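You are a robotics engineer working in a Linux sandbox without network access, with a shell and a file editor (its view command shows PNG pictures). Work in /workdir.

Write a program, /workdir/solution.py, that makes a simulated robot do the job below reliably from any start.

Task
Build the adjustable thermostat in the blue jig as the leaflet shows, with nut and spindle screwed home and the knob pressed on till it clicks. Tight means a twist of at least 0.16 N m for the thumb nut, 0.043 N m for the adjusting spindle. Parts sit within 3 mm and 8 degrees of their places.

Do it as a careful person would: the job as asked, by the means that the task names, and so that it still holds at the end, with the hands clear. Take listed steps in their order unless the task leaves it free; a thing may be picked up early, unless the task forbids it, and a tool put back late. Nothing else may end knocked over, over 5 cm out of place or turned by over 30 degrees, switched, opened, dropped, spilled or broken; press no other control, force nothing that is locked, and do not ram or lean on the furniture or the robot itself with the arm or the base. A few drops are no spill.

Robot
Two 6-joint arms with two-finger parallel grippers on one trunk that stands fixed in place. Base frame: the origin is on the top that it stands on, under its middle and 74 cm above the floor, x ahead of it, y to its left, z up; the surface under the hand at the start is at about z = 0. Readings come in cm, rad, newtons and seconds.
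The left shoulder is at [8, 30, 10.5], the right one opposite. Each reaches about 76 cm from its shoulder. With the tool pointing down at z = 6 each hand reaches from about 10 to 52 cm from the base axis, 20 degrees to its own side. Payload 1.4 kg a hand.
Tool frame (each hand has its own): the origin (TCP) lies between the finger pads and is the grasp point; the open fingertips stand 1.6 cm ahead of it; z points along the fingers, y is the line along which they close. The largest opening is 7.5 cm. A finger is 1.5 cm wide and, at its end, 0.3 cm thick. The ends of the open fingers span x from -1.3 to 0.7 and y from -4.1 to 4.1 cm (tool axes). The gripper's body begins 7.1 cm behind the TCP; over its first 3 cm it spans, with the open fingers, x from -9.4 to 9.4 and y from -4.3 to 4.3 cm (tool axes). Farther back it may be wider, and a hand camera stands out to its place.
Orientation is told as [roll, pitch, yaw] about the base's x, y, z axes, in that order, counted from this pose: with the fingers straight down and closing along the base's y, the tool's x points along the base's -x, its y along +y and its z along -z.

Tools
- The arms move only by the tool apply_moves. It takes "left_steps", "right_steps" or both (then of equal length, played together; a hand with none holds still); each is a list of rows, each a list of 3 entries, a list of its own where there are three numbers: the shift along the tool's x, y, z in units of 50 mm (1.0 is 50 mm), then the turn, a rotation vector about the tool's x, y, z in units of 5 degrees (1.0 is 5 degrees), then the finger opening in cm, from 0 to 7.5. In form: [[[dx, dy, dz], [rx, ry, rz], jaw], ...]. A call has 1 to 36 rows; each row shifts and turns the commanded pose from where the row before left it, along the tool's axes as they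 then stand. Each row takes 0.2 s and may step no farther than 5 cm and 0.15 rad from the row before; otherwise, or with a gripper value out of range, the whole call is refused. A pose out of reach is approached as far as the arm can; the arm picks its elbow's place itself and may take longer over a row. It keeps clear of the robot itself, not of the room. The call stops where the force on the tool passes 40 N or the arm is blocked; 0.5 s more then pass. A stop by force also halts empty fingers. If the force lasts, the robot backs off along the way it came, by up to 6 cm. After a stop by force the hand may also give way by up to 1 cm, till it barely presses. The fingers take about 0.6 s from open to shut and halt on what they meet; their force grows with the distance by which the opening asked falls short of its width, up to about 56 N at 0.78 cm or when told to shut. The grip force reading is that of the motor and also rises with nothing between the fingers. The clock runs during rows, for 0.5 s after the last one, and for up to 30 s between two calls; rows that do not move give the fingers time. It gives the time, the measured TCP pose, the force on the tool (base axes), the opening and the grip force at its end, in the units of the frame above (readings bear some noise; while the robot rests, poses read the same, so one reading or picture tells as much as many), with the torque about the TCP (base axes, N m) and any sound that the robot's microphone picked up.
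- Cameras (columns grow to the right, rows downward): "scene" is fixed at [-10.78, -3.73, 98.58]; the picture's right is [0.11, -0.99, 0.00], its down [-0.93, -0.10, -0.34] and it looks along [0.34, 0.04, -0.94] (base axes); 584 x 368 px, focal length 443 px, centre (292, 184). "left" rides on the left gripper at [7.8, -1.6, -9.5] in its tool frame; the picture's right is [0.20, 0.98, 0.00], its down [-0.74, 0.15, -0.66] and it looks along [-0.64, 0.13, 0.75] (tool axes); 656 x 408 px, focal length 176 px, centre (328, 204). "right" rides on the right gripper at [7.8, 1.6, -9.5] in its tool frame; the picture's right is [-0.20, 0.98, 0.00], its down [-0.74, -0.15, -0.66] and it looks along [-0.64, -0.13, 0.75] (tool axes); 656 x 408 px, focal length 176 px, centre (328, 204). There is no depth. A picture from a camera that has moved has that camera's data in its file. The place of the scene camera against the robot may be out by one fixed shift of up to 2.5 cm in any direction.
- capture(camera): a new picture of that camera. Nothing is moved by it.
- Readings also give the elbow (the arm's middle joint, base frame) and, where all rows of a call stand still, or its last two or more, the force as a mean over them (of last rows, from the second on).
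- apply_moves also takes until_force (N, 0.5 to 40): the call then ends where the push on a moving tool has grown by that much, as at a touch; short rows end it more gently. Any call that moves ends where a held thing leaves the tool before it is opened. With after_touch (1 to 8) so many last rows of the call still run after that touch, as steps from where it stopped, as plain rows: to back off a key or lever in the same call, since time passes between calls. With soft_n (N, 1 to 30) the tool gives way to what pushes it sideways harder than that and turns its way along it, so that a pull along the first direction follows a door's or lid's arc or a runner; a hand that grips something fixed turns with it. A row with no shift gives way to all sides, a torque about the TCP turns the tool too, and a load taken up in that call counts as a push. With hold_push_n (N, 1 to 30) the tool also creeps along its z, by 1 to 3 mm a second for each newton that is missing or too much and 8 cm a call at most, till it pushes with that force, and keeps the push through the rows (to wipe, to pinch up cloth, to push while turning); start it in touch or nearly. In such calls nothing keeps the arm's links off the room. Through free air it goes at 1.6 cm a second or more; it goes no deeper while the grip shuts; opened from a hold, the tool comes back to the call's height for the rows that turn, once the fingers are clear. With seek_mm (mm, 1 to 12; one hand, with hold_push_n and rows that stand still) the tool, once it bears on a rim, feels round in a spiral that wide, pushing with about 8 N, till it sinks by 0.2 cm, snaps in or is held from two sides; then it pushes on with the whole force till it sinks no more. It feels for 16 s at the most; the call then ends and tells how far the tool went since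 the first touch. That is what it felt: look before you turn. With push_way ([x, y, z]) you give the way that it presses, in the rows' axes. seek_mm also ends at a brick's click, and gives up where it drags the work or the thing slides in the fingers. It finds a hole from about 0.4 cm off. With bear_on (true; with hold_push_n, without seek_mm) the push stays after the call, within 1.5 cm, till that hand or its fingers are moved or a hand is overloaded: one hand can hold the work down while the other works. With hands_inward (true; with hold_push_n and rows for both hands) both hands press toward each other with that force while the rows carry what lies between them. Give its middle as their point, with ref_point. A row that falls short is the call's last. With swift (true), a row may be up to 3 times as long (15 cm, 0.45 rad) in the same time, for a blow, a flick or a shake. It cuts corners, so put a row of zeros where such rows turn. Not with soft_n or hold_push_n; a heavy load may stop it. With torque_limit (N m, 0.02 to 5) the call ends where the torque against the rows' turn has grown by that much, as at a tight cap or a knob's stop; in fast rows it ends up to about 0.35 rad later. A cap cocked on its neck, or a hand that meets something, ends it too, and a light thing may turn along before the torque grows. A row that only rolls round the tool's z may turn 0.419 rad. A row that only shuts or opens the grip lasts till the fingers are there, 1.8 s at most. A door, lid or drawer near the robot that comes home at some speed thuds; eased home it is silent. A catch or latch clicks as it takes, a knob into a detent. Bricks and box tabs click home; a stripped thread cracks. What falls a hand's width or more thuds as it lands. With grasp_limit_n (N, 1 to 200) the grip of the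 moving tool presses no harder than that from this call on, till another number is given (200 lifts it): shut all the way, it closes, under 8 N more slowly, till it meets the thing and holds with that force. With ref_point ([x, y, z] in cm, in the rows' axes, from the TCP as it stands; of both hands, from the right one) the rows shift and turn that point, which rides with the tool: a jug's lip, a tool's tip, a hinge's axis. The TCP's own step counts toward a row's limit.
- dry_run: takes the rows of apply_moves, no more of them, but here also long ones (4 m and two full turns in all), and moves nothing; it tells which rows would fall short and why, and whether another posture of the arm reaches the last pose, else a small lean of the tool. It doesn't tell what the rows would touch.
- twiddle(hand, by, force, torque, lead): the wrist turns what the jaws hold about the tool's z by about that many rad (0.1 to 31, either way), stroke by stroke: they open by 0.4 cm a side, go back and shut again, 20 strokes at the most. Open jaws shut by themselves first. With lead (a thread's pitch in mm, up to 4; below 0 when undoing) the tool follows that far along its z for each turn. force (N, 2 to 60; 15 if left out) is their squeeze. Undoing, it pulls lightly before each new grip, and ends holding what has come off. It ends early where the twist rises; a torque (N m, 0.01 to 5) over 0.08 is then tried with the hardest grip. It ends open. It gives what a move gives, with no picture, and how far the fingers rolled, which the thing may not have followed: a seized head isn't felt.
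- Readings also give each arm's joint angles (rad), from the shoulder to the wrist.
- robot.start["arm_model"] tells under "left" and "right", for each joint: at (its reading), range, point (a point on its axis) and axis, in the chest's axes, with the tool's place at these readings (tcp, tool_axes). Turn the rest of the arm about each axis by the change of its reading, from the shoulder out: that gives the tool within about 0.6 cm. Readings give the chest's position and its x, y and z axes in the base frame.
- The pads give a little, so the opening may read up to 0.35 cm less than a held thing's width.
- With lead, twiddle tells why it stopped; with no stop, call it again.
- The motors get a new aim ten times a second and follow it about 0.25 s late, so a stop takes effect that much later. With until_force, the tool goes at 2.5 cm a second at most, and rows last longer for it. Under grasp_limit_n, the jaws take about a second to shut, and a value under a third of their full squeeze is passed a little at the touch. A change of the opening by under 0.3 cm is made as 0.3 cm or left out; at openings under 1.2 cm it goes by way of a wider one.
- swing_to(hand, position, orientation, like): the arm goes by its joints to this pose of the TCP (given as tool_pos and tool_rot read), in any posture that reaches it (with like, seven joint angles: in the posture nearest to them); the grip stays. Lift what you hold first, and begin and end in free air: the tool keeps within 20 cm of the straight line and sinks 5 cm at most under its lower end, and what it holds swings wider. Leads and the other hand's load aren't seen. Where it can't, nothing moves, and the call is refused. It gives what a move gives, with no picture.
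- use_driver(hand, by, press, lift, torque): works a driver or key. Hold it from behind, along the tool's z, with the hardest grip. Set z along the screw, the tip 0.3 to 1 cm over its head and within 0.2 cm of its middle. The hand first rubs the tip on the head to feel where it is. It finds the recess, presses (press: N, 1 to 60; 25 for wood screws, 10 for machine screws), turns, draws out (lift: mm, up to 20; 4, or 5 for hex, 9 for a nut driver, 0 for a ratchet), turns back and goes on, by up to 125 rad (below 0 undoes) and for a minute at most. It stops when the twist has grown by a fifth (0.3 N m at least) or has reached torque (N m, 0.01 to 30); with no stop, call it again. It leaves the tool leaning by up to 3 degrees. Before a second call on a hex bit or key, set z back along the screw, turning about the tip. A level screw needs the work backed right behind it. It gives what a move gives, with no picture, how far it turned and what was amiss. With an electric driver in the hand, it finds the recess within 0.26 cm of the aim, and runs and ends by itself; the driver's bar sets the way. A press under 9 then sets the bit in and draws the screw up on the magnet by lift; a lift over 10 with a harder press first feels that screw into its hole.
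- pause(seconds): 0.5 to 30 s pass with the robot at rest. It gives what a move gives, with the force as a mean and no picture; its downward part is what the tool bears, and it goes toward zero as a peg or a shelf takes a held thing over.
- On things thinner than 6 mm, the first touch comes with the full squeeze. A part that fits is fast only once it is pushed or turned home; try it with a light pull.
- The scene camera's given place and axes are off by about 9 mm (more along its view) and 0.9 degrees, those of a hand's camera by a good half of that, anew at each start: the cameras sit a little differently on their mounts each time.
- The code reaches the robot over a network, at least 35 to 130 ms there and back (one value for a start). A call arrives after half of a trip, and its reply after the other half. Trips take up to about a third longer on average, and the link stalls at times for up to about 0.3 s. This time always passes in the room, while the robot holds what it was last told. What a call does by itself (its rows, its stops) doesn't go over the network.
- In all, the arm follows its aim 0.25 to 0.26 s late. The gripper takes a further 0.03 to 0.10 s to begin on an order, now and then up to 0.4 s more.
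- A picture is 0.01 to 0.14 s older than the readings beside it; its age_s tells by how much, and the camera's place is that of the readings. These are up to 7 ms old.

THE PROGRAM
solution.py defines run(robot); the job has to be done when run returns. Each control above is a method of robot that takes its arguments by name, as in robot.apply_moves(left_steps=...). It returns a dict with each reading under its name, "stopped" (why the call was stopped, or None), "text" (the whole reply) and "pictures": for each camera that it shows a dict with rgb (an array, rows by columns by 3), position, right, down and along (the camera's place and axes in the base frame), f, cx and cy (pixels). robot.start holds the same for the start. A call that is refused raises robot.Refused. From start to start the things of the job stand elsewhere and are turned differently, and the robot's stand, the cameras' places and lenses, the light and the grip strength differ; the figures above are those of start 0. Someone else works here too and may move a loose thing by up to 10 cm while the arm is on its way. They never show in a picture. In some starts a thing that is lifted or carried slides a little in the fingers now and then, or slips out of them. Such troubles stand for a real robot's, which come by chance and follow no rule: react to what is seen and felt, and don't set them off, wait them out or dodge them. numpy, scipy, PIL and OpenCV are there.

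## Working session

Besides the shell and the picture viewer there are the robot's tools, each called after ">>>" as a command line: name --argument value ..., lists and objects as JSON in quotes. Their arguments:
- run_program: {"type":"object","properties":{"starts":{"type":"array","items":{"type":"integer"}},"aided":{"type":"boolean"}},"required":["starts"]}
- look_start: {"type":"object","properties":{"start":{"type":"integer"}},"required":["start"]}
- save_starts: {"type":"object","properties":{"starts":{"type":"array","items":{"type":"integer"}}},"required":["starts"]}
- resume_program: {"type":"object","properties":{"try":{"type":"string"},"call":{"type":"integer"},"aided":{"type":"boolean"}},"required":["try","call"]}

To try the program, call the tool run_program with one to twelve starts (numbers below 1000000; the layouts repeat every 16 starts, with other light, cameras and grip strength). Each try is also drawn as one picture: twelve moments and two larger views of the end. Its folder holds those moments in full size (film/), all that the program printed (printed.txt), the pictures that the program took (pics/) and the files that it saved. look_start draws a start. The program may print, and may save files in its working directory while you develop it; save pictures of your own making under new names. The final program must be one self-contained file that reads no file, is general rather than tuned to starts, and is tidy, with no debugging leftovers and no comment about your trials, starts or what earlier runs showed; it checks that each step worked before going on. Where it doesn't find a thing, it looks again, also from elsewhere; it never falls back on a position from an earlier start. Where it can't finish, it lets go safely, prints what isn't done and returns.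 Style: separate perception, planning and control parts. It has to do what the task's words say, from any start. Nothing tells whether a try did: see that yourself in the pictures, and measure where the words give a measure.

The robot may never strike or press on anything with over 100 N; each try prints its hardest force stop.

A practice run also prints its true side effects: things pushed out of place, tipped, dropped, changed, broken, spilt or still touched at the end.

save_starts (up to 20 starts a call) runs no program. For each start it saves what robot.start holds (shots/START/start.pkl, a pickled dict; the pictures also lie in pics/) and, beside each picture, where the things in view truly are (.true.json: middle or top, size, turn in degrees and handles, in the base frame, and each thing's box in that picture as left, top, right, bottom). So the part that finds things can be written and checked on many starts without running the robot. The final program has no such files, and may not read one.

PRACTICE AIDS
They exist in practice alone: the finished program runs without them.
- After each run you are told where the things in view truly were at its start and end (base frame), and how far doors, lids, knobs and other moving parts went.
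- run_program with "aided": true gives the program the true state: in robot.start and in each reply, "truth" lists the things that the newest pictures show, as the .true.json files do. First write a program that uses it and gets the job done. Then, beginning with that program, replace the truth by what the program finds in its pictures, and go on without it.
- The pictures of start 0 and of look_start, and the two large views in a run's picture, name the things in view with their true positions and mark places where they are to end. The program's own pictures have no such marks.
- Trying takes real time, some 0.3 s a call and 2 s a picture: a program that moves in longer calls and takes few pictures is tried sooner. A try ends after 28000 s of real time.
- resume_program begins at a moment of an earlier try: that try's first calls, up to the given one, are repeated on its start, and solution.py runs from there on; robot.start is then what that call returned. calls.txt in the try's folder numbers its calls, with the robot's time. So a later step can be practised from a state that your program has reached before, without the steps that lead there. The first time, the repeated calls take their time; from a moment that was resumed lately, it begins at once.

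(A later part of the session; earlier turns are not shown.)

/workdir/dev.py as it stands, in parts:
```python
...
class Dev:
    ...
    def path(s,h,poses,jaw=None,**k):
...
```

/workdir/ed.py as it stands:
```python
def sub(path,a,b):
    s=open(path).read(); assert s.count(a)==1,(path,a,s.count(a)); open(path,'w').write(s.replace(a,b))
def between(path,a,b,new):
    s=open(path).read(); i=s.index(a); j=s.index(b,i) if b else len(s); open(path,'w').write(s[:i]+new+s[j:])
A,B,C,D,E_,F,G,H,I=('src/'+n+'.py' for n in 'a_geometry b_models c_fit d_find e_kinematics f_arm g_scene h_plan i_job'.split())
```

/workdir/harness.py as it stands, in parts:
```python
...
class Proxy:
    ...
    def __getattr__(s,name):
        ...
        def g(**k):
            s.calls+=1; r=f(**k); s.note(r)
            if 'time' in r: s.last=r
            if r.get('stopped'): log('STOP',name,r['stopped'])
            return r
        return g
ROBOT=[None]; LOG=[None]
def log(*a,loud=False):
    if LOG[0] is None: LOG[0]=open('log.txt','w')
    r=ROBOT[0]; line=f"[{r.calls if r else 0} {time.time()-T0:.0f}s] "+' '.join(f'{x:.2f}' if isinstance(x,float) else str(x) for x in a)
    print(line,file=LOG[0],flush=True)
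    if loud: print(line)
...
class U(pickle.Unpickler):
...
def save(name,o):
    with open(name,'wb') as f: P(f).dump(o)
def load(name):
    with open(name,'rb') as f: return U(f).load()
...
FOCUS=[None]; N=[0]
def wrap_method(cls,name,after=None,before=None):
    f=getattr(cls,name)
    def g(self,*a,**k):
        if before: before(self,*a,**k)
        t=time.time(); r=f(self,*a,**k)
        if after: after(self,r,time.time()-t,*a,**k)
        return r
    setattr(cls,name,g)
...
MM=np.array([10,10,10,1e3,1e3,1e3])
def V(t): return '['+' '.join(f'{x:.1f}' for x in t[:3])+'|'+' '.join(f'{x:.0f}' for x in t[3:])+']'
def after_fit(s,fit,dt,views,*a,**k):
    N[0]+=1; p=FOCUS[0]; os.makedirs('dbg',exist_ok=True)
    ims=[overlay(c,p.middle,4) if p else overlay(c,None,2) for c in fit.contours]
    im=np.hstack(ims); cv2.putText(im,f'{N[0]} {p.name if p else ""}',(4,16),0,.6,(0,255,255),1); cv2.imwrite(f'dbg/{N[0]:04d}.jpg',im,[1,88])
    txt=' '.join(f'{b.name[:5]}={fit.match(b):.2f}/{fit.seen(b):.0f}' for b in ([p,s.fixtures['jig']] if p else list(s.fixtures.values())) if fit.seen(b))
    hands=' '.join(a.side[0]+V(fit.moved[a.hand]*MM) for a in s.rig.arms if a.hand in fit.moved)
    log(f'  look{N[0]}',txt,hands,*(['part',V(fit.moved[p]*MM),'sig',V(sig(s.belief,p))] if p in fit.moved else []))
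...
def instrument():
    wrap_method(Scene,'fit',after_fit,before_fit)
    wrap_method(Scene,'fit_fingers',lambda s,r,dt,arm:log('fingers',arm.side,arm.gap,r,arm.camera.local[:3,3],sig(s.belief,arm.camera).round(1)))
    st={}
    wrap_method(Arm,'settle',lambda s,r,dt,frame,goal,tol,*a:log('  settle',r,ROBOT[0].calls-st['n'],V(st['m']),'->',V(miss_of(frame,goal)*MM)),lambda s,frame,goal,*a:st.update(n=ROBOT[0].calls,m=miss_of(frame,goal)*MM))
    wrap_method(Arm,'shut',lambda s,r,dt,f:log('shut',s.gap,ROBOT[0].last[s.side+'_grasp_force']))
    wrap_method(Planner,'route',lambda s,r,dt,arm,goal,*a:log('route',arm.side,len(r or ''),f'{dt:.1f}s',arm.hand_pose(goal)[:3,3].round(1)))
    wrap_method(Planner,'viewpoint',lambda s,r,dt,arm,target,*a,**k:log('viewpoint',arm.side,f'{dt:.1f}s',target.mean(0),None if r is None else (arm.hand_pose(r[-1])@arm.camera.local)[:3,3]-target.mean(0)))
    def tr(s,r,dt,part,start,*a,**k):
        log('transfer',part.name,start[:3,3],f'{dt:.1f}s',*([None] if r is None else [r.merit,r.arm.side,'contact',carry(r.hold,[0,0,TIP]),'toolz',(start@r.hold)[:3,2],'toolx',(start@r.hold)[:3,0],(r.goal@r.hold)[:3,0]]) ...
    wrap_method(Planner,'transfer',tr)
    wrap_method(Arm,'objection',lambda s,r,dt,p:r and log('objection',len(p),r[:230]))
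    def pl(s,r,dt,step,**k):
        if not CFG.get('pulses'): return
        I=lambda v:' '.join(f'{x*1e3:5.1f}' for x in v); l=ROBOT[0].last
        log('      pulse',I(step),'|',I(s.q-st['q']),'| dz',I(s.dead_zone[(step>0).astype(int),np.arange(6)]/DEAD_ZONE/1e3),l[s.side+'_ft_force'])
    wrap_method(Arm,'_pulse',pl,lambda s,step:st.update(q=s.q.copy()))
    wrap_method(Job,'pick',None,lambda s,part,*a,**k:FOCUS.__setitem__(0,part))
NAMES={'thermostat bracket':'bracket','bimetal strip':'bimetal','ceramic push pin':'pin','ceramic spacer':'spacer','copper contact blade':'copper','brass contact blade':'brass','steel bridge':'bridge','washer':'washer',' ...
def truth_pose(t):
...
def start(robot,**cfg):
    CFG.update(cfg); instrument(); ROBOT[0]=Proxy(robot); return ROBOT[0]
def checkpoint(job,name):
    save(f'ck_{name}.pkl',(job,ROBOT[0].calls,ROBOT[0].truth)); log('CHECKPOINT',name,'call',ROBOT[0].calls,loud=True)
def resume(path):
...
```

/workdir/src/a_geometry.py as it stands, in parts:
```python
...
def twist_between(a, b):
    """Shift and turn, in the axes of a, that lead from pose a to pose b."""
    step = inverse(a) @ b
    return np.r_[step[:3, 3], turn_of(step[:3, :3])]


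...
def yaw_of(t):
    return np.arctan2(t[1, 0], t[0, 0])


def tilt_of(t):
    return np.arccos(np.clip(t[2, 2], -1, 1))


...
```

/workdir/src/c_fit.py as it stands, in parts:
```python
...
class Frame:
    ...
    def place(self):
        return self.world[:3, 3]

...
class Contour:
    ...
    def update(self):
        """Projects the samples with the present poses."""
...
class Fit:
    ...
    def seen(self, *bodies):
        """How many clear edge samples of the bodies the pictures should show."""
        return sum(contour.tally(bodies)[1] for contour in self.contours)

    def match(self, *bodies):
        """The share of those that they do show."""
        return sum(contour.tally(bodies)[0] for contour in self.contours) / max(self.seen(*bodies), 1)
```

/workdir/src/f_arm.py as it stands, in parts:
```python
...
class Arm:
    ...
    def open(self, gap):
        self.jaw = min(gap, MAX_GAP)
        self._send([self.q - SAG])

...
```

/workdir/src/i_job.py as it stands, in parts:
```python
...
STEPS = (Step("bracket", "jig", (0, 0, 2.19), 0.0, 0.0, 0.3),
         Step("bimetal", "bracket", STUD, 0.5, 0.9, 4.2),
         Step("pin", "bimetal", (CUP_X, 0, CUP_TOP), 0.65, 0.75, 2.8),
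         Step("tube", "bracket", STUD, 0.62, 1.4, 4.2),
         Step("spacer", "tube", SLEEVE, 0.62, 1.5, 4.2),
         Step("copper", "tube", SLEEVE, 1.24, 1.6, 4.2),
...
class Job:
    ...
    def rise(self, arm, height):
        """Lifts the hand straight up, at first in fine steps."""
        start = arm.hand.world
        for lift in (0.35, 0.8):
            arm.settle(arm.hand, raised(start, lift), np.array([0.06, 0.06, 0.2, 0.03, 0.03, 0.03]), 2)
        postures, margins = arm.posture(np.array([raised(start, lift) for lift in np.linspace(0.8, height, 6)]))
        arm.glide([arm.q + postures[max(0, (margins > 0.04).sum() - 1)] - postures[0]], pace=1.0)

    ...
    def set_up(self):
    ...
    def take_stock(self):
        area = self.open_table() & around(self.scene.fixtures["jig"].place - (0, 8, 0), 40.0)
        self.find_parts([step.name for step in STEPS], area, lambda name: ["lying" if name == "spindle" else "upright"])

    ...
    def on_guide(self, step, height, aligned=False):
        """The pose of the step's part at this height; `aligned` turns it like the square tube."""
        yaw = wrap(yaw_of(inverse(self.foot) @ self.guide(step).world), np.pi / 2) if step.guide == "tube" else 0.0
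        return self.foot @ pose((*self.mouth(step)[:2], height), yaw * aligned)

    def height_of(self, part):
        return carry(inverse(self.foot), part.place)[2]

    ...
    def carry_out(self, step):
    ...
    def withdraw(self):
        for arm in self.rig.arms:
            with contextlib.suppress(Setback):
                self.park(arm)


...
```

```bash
            self.scene.rest(part, self.on_guide(step, thread.home + max(to_go - 0.4 * thread.pitch, -0.05)), 0.03, 0, self.stack[0])
            self.belief.widen(part, spread((0, 0, 0.1), (0.02, 0.02, 0)))
            self.loosen(part)
            self.scene.look(arm)
            if tight and self.height_of(part) < thread.home + 0.2:
                return self.rise(arm, top + 1.5)
            row = np.abs(postures[:, 5] - arm.q[5]).argmin()
            arm.trace(arm.led(arm.posture(hand(0.1) @ turns[max(row, 1)::-1])[0]))
            arm.relax()
            self.scene.look(arm)
        raise Setback(f"the {part.name} does not come tight")

    # ---- the steps ----

    def fit_part(self, part, step):
        """Takes the part to its seat, by way of the table if one grip will not do."""
        rise = step.clear + 1.0 - step.release
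        way = self.planner.transfer(part, part.world, self.on_guide(step, step.release), rise)
        if not way:
            way = self.planner.relay(part, self.on_guide(step, step.release), rise)
            if not way:
                raise Setback(f"no grip takes the {part.name} to its seat")
            self.pick(part, way)
            self.set_down(way.arm, way.goal)
            return
        arm, spin = way.arm, inverse(self.on_guide(step, step.release)) @ way.goal
        self.pick(part, way)
        watchers = self.thread_on(arm, step, spin)
        if step.name == "knob":
            self.press_home(arm, step, spin, watchers)
        self.let_go(arm, self.on_guide(step, step.seat) @ spin, 0.04, self.stack[0] if self.stack else self.scene.fixtures["jig"])
        self.rise(arm, step.clear + 1.5 - step.release)
        fit = self.scene.look(*watchers)
        self.stack.append(part)
        return fit

    def recover(self, part):
        """Frees the hands after a setback, and finds out where the part is now."""
        for arm in self.rig.arms:
            if arm.load and arm.gap > 0.15:
                self.rise(arm, 3.0)
                spot = next(self.planner.free_spots(part, "upright", part.place))
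                self.set_down(arm, pose((*spot[:2, 3], 0), yaw_of(part.world)))
            elif arm.hand.place[2] < 14:
                arm.load = None
                arm.open(arm.gap + 0.7)
                self.rise(arm, 3.0)
            arm.load = None
        self.scene.parts.remove(part)
        return self.search(part.name, part.place)

    def carry_out(self, step):
        part, count = self.loose(step.name) or self.search(step.name, self.foot[:3, 3]), len(self.stack)
        for _ in range(5):
            try:
                self.fit_part(part, step)
            except Setback as setback:
                print(f"Trying the {step.name} again: {setback}.")
                part = self.recover(part)
            if len(self.stack) > count:
                return self.screw_home(part, step) if step.name in THREADS else None
        raise Setback(f"the {step.name} could not be fitted")

    def withdraw(self):
        for arm in self.rig.arms:
            with contextlib.suppress(Setback):
                self.park(arm)


def run(robot):
    job, steps = Job(robot), list(STEPS)
    try:
        job.set_up()
        job.take_stock()
        while steps:
            job.carry_out(steps[0])
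            steps.pop(0)
        print("The thermostat is built.")
    except Setback as setback:
        print(f"Stopped, as {setback}. Not done: {', '.join(step.name for step in steps)}.")
    job.withdraw()
E
cat > /tmp/e.py <<'E'
from ed import *
sub(D,'''@functools.cache
def stencil(''','''def attitudes_of(name):
    return ["lying"] if name == "spindle" else ["upright"]


@functools.cache
def stencil(''')
E
./py /tmp/e.py; ./py -c "import harness"; ./py - <<'E'
import pickle,numpy as np
from harness import *
D=load('runs/019_start5/data.pkl')
print([(d[0],d[4][2]) for d in D if d[0] in('stroke','test40','test0')])
E
```

```text
[('stroke', 0.07), ('stroke', 0.07), ('stroke', 0.02), ('stroke', 0.04), ('stroke', 0.06), ('stroke', 0.08), ('stroke', 0.07), ('stroke', 0.07), ('stroke', 0.09), ('stroke', 0.15), ('stroke', 0.02), ('stroke', 0.13), ('test0', 0.07), ('test0', 0.01), ('test0', 0.02), ('test0', 0.04), ('test0', 0.05), ('test0', 0.02), ('test0', 0.04), ('test0', 0.04), ('test40', 0.24), ('test40', 0.13), ('test40', 0.11), ('test40', 0.38), ('test40', 0.42), ('test40', 0.46), ('test40', 0.4), ('test40', 0.39), ('stroke', 0.09), ('stroke', 0.06), ('stroke', 0.06), ('stroke', 0.04), ('stroke', 0.04), ('stroke', 0.08), ('stroke', 0.09), ('stroke', 0.05), ('stroke', 0.05), ('stroke', 0.09), ('stroke', 0.09), ('stroke', 0.08), ('test0', 0.03), ('test0', 0.04), ('test0', 0.07), ('test0', 0.1), ('test0', 0.01), ('test0', 0.04), ('test0', 0.04), ('test0', 0.02)]
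```

```bash
cd /workdir && df -h . | tail -1; du -sh runs; cat > /tmp/e.py <<'E'
from ed import *
sub(I,'''                self.rise(arm, 3.0)
                spot =''','''                self.rise(arm, 4.5)
                spot =''')
sub(I,'''                arm.open(arm.gap + 0.7)
                self.rise(arm, 3.0)''','''                arm.open(arm.gap + 0.7)
                self.rise(arm, 4.5)''')
h='harness.py'
sub(h,"""            if r.get('stopped'): log('STOP',name,r['stopped'])
""","""            if name not in('capture','dry_run'):
                if r.get('stopped') or any(w in r['text'].lower() for w in ('short','click','crack','thud','sound','hear')):
                    log('TEXT',name,r.get('stopped'),[l for l in r['text'].split('\\n') if l and not l.startswith(('left_','right_','chest','time'))],[k for k in r if k not in s.start and k!='truth'])
""")
sub(h,"""    wrap_method(Job,'pick',None,lambda s,part,*a,**k:FOCUS.__setitem__(0,part))
""","""    wrap_method(Job,'pick',lambda s,r,dt,part,way:log('PICKED',part.name,way.arm.side,way.arm.gap,near_truth(part)),lambda s,part,*a,**k:FOCUS.__setitem__(0,part))
    wrap_method(Scene,'_refit',lambda s,r,dt,views,before,fit,sus,doubt,wit:log('REFIT',[f.name for f in sus],fit.match(*wit),'->',r.match(*wit),*[V(r.moved[f]*MM) for f in sus if f in r.moved]))
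    def idn(s,r,dt,stills,name,*a):
        log('IDENT',name,len(stills),f'{dt:.1f}s',[f'{g.score:.2f}' for g in st['g'][:3]],len(r[1]),*([r[0].place,f'{np.degrees(yaw_of(r[0].world)):.0f}/{np.degrees(tilt_of(r[0].world)):.0f}',near_truth(r[0],True)] if r[0] else [None]))
    wrap_method(Scene,'identify',idn)
    import g_scene; gp=g_scene.guess_part
    def gp2(*a): st['g']=gp(*a); return st['g']
    g_scene.guess_part=gp2
    def fs(s,r,dt,views):
        log('SCENERY',r,f'{dt:.1f}s',{n:f.place[:2] for n,f in s.fixtures.items()},[(l.place[:2],int(np.degrees(yaw_of(l.world)))) for l in s.leaflets])
    wrap_method(Scene,'find_scenery',fs,lambda s,views:save('scenery.pkl',(s,views)))
    def ns(s,r,dt,stills):
        out=[]
        for x in stills:
            x=copy.copy(x); x.__dict__.pop('tints'); x.__dict__.pop('untold'); out.append(x)
        save('stills.pkl',(s,out,ROBOT[0].truth))
    wrap_method(Scene,'note_strangers',ns)
    def fp(s,r,dt,part,step):
        if r: log('SEATED',part.name,f'match {r.match(part):.2f}/{r.seen(part):.0f}',V(twist_between(s.on_guide(step,step.seat),part.world)*MM),f'h {s.height_of(part):.2f} tilt {np.degrees(tilt_of(part.world)):.1f}',near_truth(part))
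    wrap_method(Job,'fit_part',fp)
    wrap_method(Job,'wind',lambda s,r,dt,arm,th,c,idle,stride:log('WIND',r,stride,f'h {s.height_of(s.stack[-1]):.2f}',st.pop('tw'),near_truth(s.stack[-1])),lambda *a:st.update(tw=[]))
    wrap_method(Arm,'trace',lambda s,r,dt,c:st.get('tw',[]).append(r))
    wrap_method(Arm,'push',lambda s,r,dt,p,f,q:log('PUSH',f,ROBOT[0].last[s.side+'_ft_force'],s.load.place,near_truth(s.load)))
    def co(s,r,dt,step):
        log('DONE',step.name,near_truth(s.stack[-1]),near_truth(s.stack[0])); checkpoint(s,len(s.stack))
    wrap_method(Job,'carry_out',co)
    wrap_method(Job,'take_stock',lambda s,r,dt:checkpoint(s,0))
    wrap_method(Job,'recover',None,lambda s,part:(log('RECOVER',sys.exc_info()[1],near_truth(part)),checkpoint(s,f'r{ROBOT[0].calls}')))
def near_truth(part,all=False):
    r=ROBOT[0]; ts=[t for t in (r.truth.values() if all else r.now) if NAMES.get(t['name'])==part.name]
    if not ts: return 'unseen'
    t=min(ts,key=lambda t:np.linalg.norm(part.middle-t['centre'])); return f"T{t['centre']} {t['yaw']:.0f}/{t['tilt']:.0f} z{t['foot_top_z']}"
""")
sub(h,"log('CHECKPOINT',name,'call',ROBOT[0].calls,loud=True)","log('CHECKPOINT',name,'call',ROBOT[0].calls)")
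sub(h,"p=FOCUS[0]; os.makedirs","p=FOCUS[0] if FOCUS[0] in s.parts else None; os.makedirs")
E
./py /tmp/e.py; cat > solution.py <<'E'
import sys; sys.path.insert(0,'/workdir')
from harness import *
def run(robot):
    robot=start(robot); job=self=Job(robot)
    try:
        job.set_up(); job.take_stock(); job.carry_out(STEPS[0]); job.withdraw()
    except Exception: log(traceback.format_exc(),loud=True)
E
rm -rf runs/0{02,03,04,06,08,09,10,12,13,15,16,17,18}_start*/pics runs/020*/pics; du -sh runs
```

```text
/dev/vda        252G  3.1G   79G   4% /
1.6G	runs
1.3G	runs
```

>>> run_program --starts '[2,12]' --aided true

```text
start 2: the program ran to its end; ended at 371 s after 231 calls; force stops 0; side effects: none; picture: runs/021_start2/film.png
truly, at the start (base frame, cm): thermostat bracket middle [12.1, 0.4, 2.1], turned 0.0 degrees; bimetal strip middle [20.4, 25.8, 1.8], turned -90.0 degrees; ceramic push pin middle [37.1, 17.5, 0.7], turned -155.0 degrees; square ceramic tube middle [23.5, 16.0, 1.0], turned -2.0 degrees; ceramic spacer middle [20.5, -9.6, 2.7], turned -90.0 degrees; copper contact blade middle [25.0, 25.7, 1.6], turned -85.0 degrees; ceramic spacer middle [20.5, -14.0, 2.7], turned -90.0 degrees; brass contact blade middle [30.4, 25.8, 1.4], turned -93.0 degrees; ceramic spacer middle [28.2, -14.1, 1.9], turned -73.0 degrees; steel bridge middle [34.5, 25.4, 1.8], turned -92.0 degrees; washer middle [24.2, -10.8, 1.7], turned -98.0 degrees; red stop ring middle [25.3, -18.4, 2.6], turned -90.0 degrees; adjusting spindle middle [37.2, -16.3, 0.9], turned 143.0 degrees; black knob middle [31.4, 4.2, 0.9], turned -24.0 degrees; stiff-lead thermostat middle [32.6, -36.2, 4.7], turned -84.0 degrees; stiff-lead thermostat middle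 [32.6, -42.3, 4.7], turned -103.0 degrees
truly, at the end (base frame, cm): thermostat bracket middle [22.5, 6.0, 4.0], turned -90.0 degrees; bimetal strip middle [20.4, 25.8, 1.8], turned -90.0 degrees; square ceramic tube middle [23.5, 16.0, 1.0], turned -2.0 degrees; copper contact blade middle [25.0, 25.7, 1.6], turned -85.0 degrees; brass contact blade middle [30.4, 25.8, 1.4], turned -93.0 degrees; steel bridge middle [34.5, 25.4, 1.8], turned -92.0 degrees; thumb nut middle [28.9, -24.8, 0.6], turned -112.0 degrees; adjusting spindle middle [37.2, -16.3, 0.9], turned 143.0 degrees; black knob middle [31.4, 4.2, 0.9], turned -24.0 degrees; thermostat leaflet middle [53.8, 11.9, 13.3], turned -96.0 degrees; stiff-lead thermostat middle [32.6, -36.2, 4.7], turned -84.0 degrees; sleeving leaflet middle [52.9, -65.0, 13.3], turned -90.0 degrees

start 12: the program ran to its end; ended at 367 s after 268 calls; force stops 0; side effects: none; picture: runs/021_start12/film.png
truly, at the start (base frame, cm): thermostat bracket middle [13.9, 14.2, 2.1], turned -22.0 degrees; bimetal strip middle [19.2, 24.1, 1.7], turned -88.0 degrees; square ceramic tube middle [40.4, 15.5, 1.0], turned -71.0 degrees; ceramic spacer middle [24.3, -13.5, 1.9], turned -86.0 degrees; copper contact blade middle [22.9, 26.5, 1.6], turned -86.0 degrees; ceramic spacer middle [20.5, -14.0, 2.7], turned -90.0 degrees; brass contact blade middle [29.2, 25.8, 1.4], turned -90.0 degrees; ceramic spacer middle [31.3, -13.9, 1.9], turned -63.0 degrees; steel bridge middle [32.9, 26.4, 1.8], turned -87.0 degrees; red stop ring middle [25.3, -18.4, 2.6], turned -90.0 degrees; thumb nut middle [35.3, -2.1, 0.6], turned 121.0 degrees; adjusting spindle middle [13.9, -5.5, 0.9], turned 155.0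 degrees; black knob middle [33.5, -25.1, 0.9], turned -126.0 degrees; stiff-lead thermostat middle [32.6, -36.2, 4.7], turned -84.0 degrees; stiff-lead thermostat middle [32.6, -42.3, 4.7], turned -103.0 degrees; stiff-lead thermostat middle [26.4, -36.1, 4.7], turned -77.0 degrees
truly, at the end (base frame, cm): thermostat bracket middle [22.5, 6.0, 4.0], turned -90.0 degrees; bimetal strip middle [19.2, 24.1, 1.7], turned -88.0 degrees; ceramic push pin middle [5.6, -5.5, 0.7], turned -152.0 degrees; square ceramic tube middle [40.4, 15.5, 1.0], turned -71.0 degrees; ceramic spacer middle [24.3, -13.5, 1.9], turned -86.0 degrees; copper contact blade middle [22.9, 26.5, 1.6], turned -86.0 degrees; ceramic spacer middle [20.5, -14.0, 2.7], turned -90.0 degrees; brass contact blade middle [29.2, 25.8, 1.4], turned -90.0 degrees; ceramic spacer middle [31.3, -13.9, 1.9], turned -63.0 degrees; steel bridge middle [32.9, 26.4, 1.8], turned -87.0 degrees; washer middle [25.3, -9.6, 2.5], turned -90.0 degrees; red stop ring middle [25.3, -18.4, 2.6], turned -90.0 degrees; thumb nut middle [35.3, -2.1, 0.6], turned 121.0 degrees; adjusting spindle middle [13.9, -5.5, 0.9], turned 155.0 degrees; black knob middle [33.5, -25.1, 0.9], turned -126.0 degrees; stiff-lead thermostat middle [26.4, -36.1, 4.7], turned -77.0 degrees
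```

```bash
cd /workdir && ls && wc -l src/*.py harness.py solution.py && grep -E "SCENERY|IDENT|REFIT|SEATED|PICKED|RECOVER|TEXT" runs/021_start*/log.txt | cut -c1-260 | head -80
```

```text
__pycache__
am.py
am_left.pkl
am_right.pkl
ba.pkl
ba.py
ba0.py
ba1.py
bav.py
cams0.pkl
dev.py
ed.py
fb.pkl
fb.py
harness.py
old
pics
pm.py
py
runs
shots
solution.py
src
start0
t1.py
t2.py
t3.py
t4.py
t5.py
t6.py
t7.py
t9.pkl
v
vw.py
   296 src/a_geometry.py
    91 src/b_models.py
   384 src/c_fit.py
   278 src/d_find.py
    74 src/e_kinematics.py
   272 src/f_arm.py
   137 src/g_scene.py
   256 src/h_plan.py
   421 src/i_job.py
   150 harness.py
     7 solution.py
  2366 total
runs/021_start12/log.txt:[46 50s] SCENERY True 4.5s {'jig': array([22.76,  5.9 ]), 'board': array([ 26.69, -14.09]), 'rack': array([27.29, 25.91])} [(array([44.22, -5.46]), -88), (array([ 44.07, -65.62]), -89)]
runs/021_start12/log.txt:[171 161s] IDENT bracket 20 2.4s ['1.40', '1.14', '0.79'] 0 [13.98 14.12  0.  ] -23/0 T[13.9, 14.2, 2.1] -22/0 z[0.0, 4.2]
runs/021_start12/log.txt:[171 163s] IDENT bridge 20 2.0s ['1.35', '1.19', '0.83'] 0 [32.95 28.71  1.5 ] -87/4 T[32.9, 26.4, 1.8] -87/0 z[1.4, 2.1]
runs/021_start12/log.txt:[171 165s] IDENT bimetal 20 2.0s ['1.41', '0.75', '0.75'] 0 [19.46 25.83  1.88] -88/18 T[19.2, 24.1, 1.7] -88/18 z[0.5, 2.9]
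runs/021_start12/log.txt:[171 166s] IDENT copper 20 0.9s ['1.29', '0.96', '0.79'] 0 [23.12 26.66  1.47] -87/2 T[22.9, 26.5, 1.6] -86/0 z[1.4, 1.8]
runs/021_start12/log.txt:[171 167s] IDENT brass 20 1.2s ['1.43', '1.19', '0.88'] 0 [29.39 26.37  1.5 ] -90/0 T[29.2, 25.8, 1.4] -90/0 z[1.1, 1.6]
runs/021_start12/log.txt:[171 169s] IDENT spindle 20 1.6s ['1.30', '0.99', '0.67'] 0 [11.85 -4.66  0.9 ] 152/90 T[13.9, -5.5, 0.9] 155/90 z[0.0, 1.8]
runs/021_start12/log.txt:[171 170s] IDENT spacer 20 0.9s ['1.34', '1.31', '1.30'] 0 [ 31.19 -14.11   1.6 ] 0/0 T[31.3, -13.9, 1.9] -63/0 z[1.6, 2.2]
runs/021_start12/log.txt:[171 171s] IDENT spacer 20 1.0s ['1.31', '1.30', '0.91'] 0 [ 24.29 -13.65   1.61] -0/0 T[24.3, -13.5, 1.9] -86/0 z[1.6, 2.2]
runs/021_start12/log.txt:[171 172s] IDENT spacer 20 0.8s ['1.30', '0.91', '0.80'] 0 [ 20.49 -14.19   2.41] 0/0 T[20.5, -14.0, 2.7] -90/0 z[2.4, 3.0]
runs/021_start12/log.txt:[171 173s] IDENT ring 20 0.8s ['1.32', '0.86', '0.15'] 0 [ 25.19 -18.55   2.41] 0/0 T[25.3, -18.4, 2.6] -90/0 z[2.4, 2.8]
runs/021_start12/log.txt:[171 173s] IDENT nut 20 0.5s ['1.26', '0.91', '0.83'] 0 [35.52 -2.31 -0.  ] 0/0 T[35.3, -2.1, 0.6] 121/0 z[0.0, 1.2]
runs/021_start12/log.txt:[171 174s] IDENT knob 20 0.7s ['1.26', '0.83', '0.55'] 0 [ 33.48 -25.43   0.  ] -0/0 T[33.5, -25.1, 0.9] -126/0 z[0.0, 1.7]
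runs/021_start12/log.txt:[171 175s] IDENT washer 20 0.8s ['1.38', '0.82', '0.58'] 0 [25.3  -9.78  2.4 ] -0/0 T[25.3, -9.6, 2.5] -90/0 z[2.4, 2.6]
runs/021_start12/log.txt:[171 176s] IDENT tube 20 1.1s ['1.26', '0.27', '0.24'] 0 [40.62 15.31  0.  ] 23/0 T[40.4, 15.5, 1.0] -71/0 z[0.0, 2.1]
runs/021_start12/log.txt:[171 177s] IDENT pin 20 0.9s ['1.32', '0.52', '0.44'] 0 [ 5.59 -5.59  0.  ] 0/0 T[5.6, -5.5, 0.7] -152/0 z[0.0, 1.3]
runs/021_start12/log.txt:[197 204s] PICKED bracket left 1.18 T[13.9, 14.3, 4.8] -23/2 z[2.6, 6.9]
runs/021_start12/log.txt:[261 266s] SEATED bracket match 0.98/555 [0.3 0.4 0.0|0 0 0] h 0.00 tilt 0.3 T[22.5, 6.0, 4.0] -90/0 z[1.9, 6.1]
runs/021_start2/log.txt:[46 50s] SCENERY True 4.3s {'jig': array([22.97,  5.97]), 'board': array([ 26.83, -14.04]), 'rack': array([27.58, 25.96])} [(array([ 43.57, -65.12]), -89), (array([44.93, 12.75]), -95)]
runs/021_start2/log.txt:[150 153s] IDENT bracket 19 1.7s ['1.38', '1.18', '0.68'] 0 [12.59  0.48  0.01] -1/0 T[12.1, 0.4, 2.1] 0/0 z[0.0, 4.2]
runs/021_start2/log.txt:[150 155s] IDENT bridge 19 1.6s ['1.36', '1.19', '1.06'] 0 [35.39 27.77  1.44] -92/1 T[34.5, 25.4, 1.8] -92/0 z[1.4, 2.1]
runs/021_start2/log.txt:[150 156s] IDENT bimetal 19 1.7s ['1.40', '0.94', '0.86'] 0 [21.16 27.66  1.53] -90/2 T[20.4, 25.8, 1.8] -90/0 z[1.4, 2.1]
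runs/021_start2/log.txt:[150 158s] IDENT copper 19 1.1s ['1.30', '1.07', '1.04'] 0 [25.74 25.85  1.51] -85/3 T[25.0, 25.7, 1.6] -85/0 z[1.4, 1.8]
runs/021_start2/log.txt:[150 159s] IDENT brass 19 1.1s ['1.41', '1.23', '1.13'] 0 [31.21 26.47  1.44] -93/4 T[30.4, 25.8, 1.4] -93/0 z[1.1, 1.6]
runs/021_start2/log.txt:[150 160s] IDENT spindle 19 1.2s ['1.12', '1.03', '0.71'] 2 [ 35.89 -15.     0.9 ] -33/90 T[37.2, -16.3, 0.9] 143/90 z[0.0, 1.8]
runs/021_start2/log.txt:[150 161s] IDENT spacer 19 0.8s ['1.33', '1.26', '1.19'] 0 [21.07 -9.64  2.4 ] 0/0 T[20.5, -9.6, 2.7] -90/0 z[2.4, 3.0]
runs/021_start2/log.txt:[150 161s] IDENT spacer 19 0.7s ['1.26', '1.19', '0.78'] 0 [ 21.19 -14.07   2.4 ] 0/0 T[20.5, -14.0, 2.7] -90/0 z[2.4, 3.0]
runs/021_start2/log.txt:[150 162s] IDENT spacer 19 0.8s ['1.19', '0.78', '0.41'] 0 [ 28.75 -14.07   1.6 ] -0/0 T[28.2, -14.1, 1.9] -73/0 z[1.6, 2.2]
runs/021_start2/log.txt:[150 163s] IDENT ring 19 0.6s ['1.07', '0.75', '0.37'] 1 [ 25.87 -18.39   2.4 ] 0/0 T[25.3, -18.4, 2.6] -90/0 z[2.4, 2.8]
runs/021_start2/log.txt:[150 164s] IDENT nut 19 0.8s ['1.42', '0.92', '0.80'] 0 [ 29.59 -24.81  -0.  ] 0/0 T[28.9, -24.8, 0.6] -112/0 z[0.0, 1.2]
runs/021_start2/log.txt:[150 165s] IDENT knob 19 0.9s ['1.31', '0.47', '0.21'] 0 [32.14  4.18 -0.  ] -0/0 T[31.4, 4.2, 0.9] -24/0 z[0.0, 1.7]
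runs/021_start2/log.txt:[150 165s] IDENT washer 19 0.8s ['1.26', '0.76', '0.64'] 0 [ 24.89 -10.86   1.6 ] 0/0 T[24.2, -10.8, 1.7] -98/0 z[1.6, 1.8]
runs/021_start2/log.txt:[150 166s] IDENT tube 19 0.9s ['1.38', '0.62', '0.49'] 0 [24.23 15.95  0.  ] 88/0 T[23.5, 16.0, 1.0] -2/0 z[0.0, 2.1]
runs/021_start2/log.txt:[150 167s] IDENT pin 19 0.5s ['1.38', '1.05', '0.93'] 0 [37.77 17.38  0.  ] 0/0 T[37.1, 17.5, 0.7] -155/0 z[0.0, 1.3]
runs/021_start2/log.txt:[162 184s] REFIT [''] 0.60 -> 0.60 [-0.6 -1.8 0.7|2 -4 -3]
runs/021_start2/log.txt:[167 189s] REFIT [''] 0.22 -> 0.22 [-2.4 0.2 -0.3|2 -3 -5]
runs/021_start2/log.txt:[167 191s] IDENT spindle 22 2.0s ['1.33', '0.93', '0.46'] 0 [ 36.   -14.98   0.9 ] 147/90 T[37.2, -16.3, 0.9] 143/90 z[0.0, 1.8]
runs/021_start2/log.txt:[167 192s] IDENT ring 22 0.6s ['1.21', '0.62'] 0 [ 25.95 -18.43   2.4 ] 0/0 T[25.3, -18.4, 2.6] -90/0 z[2.4, 2.8]
runs/021_start2/log.txt:[184 207s] REFIT ['bracket'] 0.59 -> 0.59 [-0.1 0.2 0.1|1 3 -2]
runs/021_start2/log.txt:[188 211s] PICKED bracket right 0.65 T[12.1, 0.5, 4.7] 0/1 z[2.6, 6.8]
runs/021_start2/log.txt:[225 249s] SEATED bracket match 0.83/549 [-0.7 -0.0 0.0|0 0 0] h 0.00 tilt 1.1 T[22.5, 6.0, 4.0] -90/0 z[1.9, 6.1]
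```

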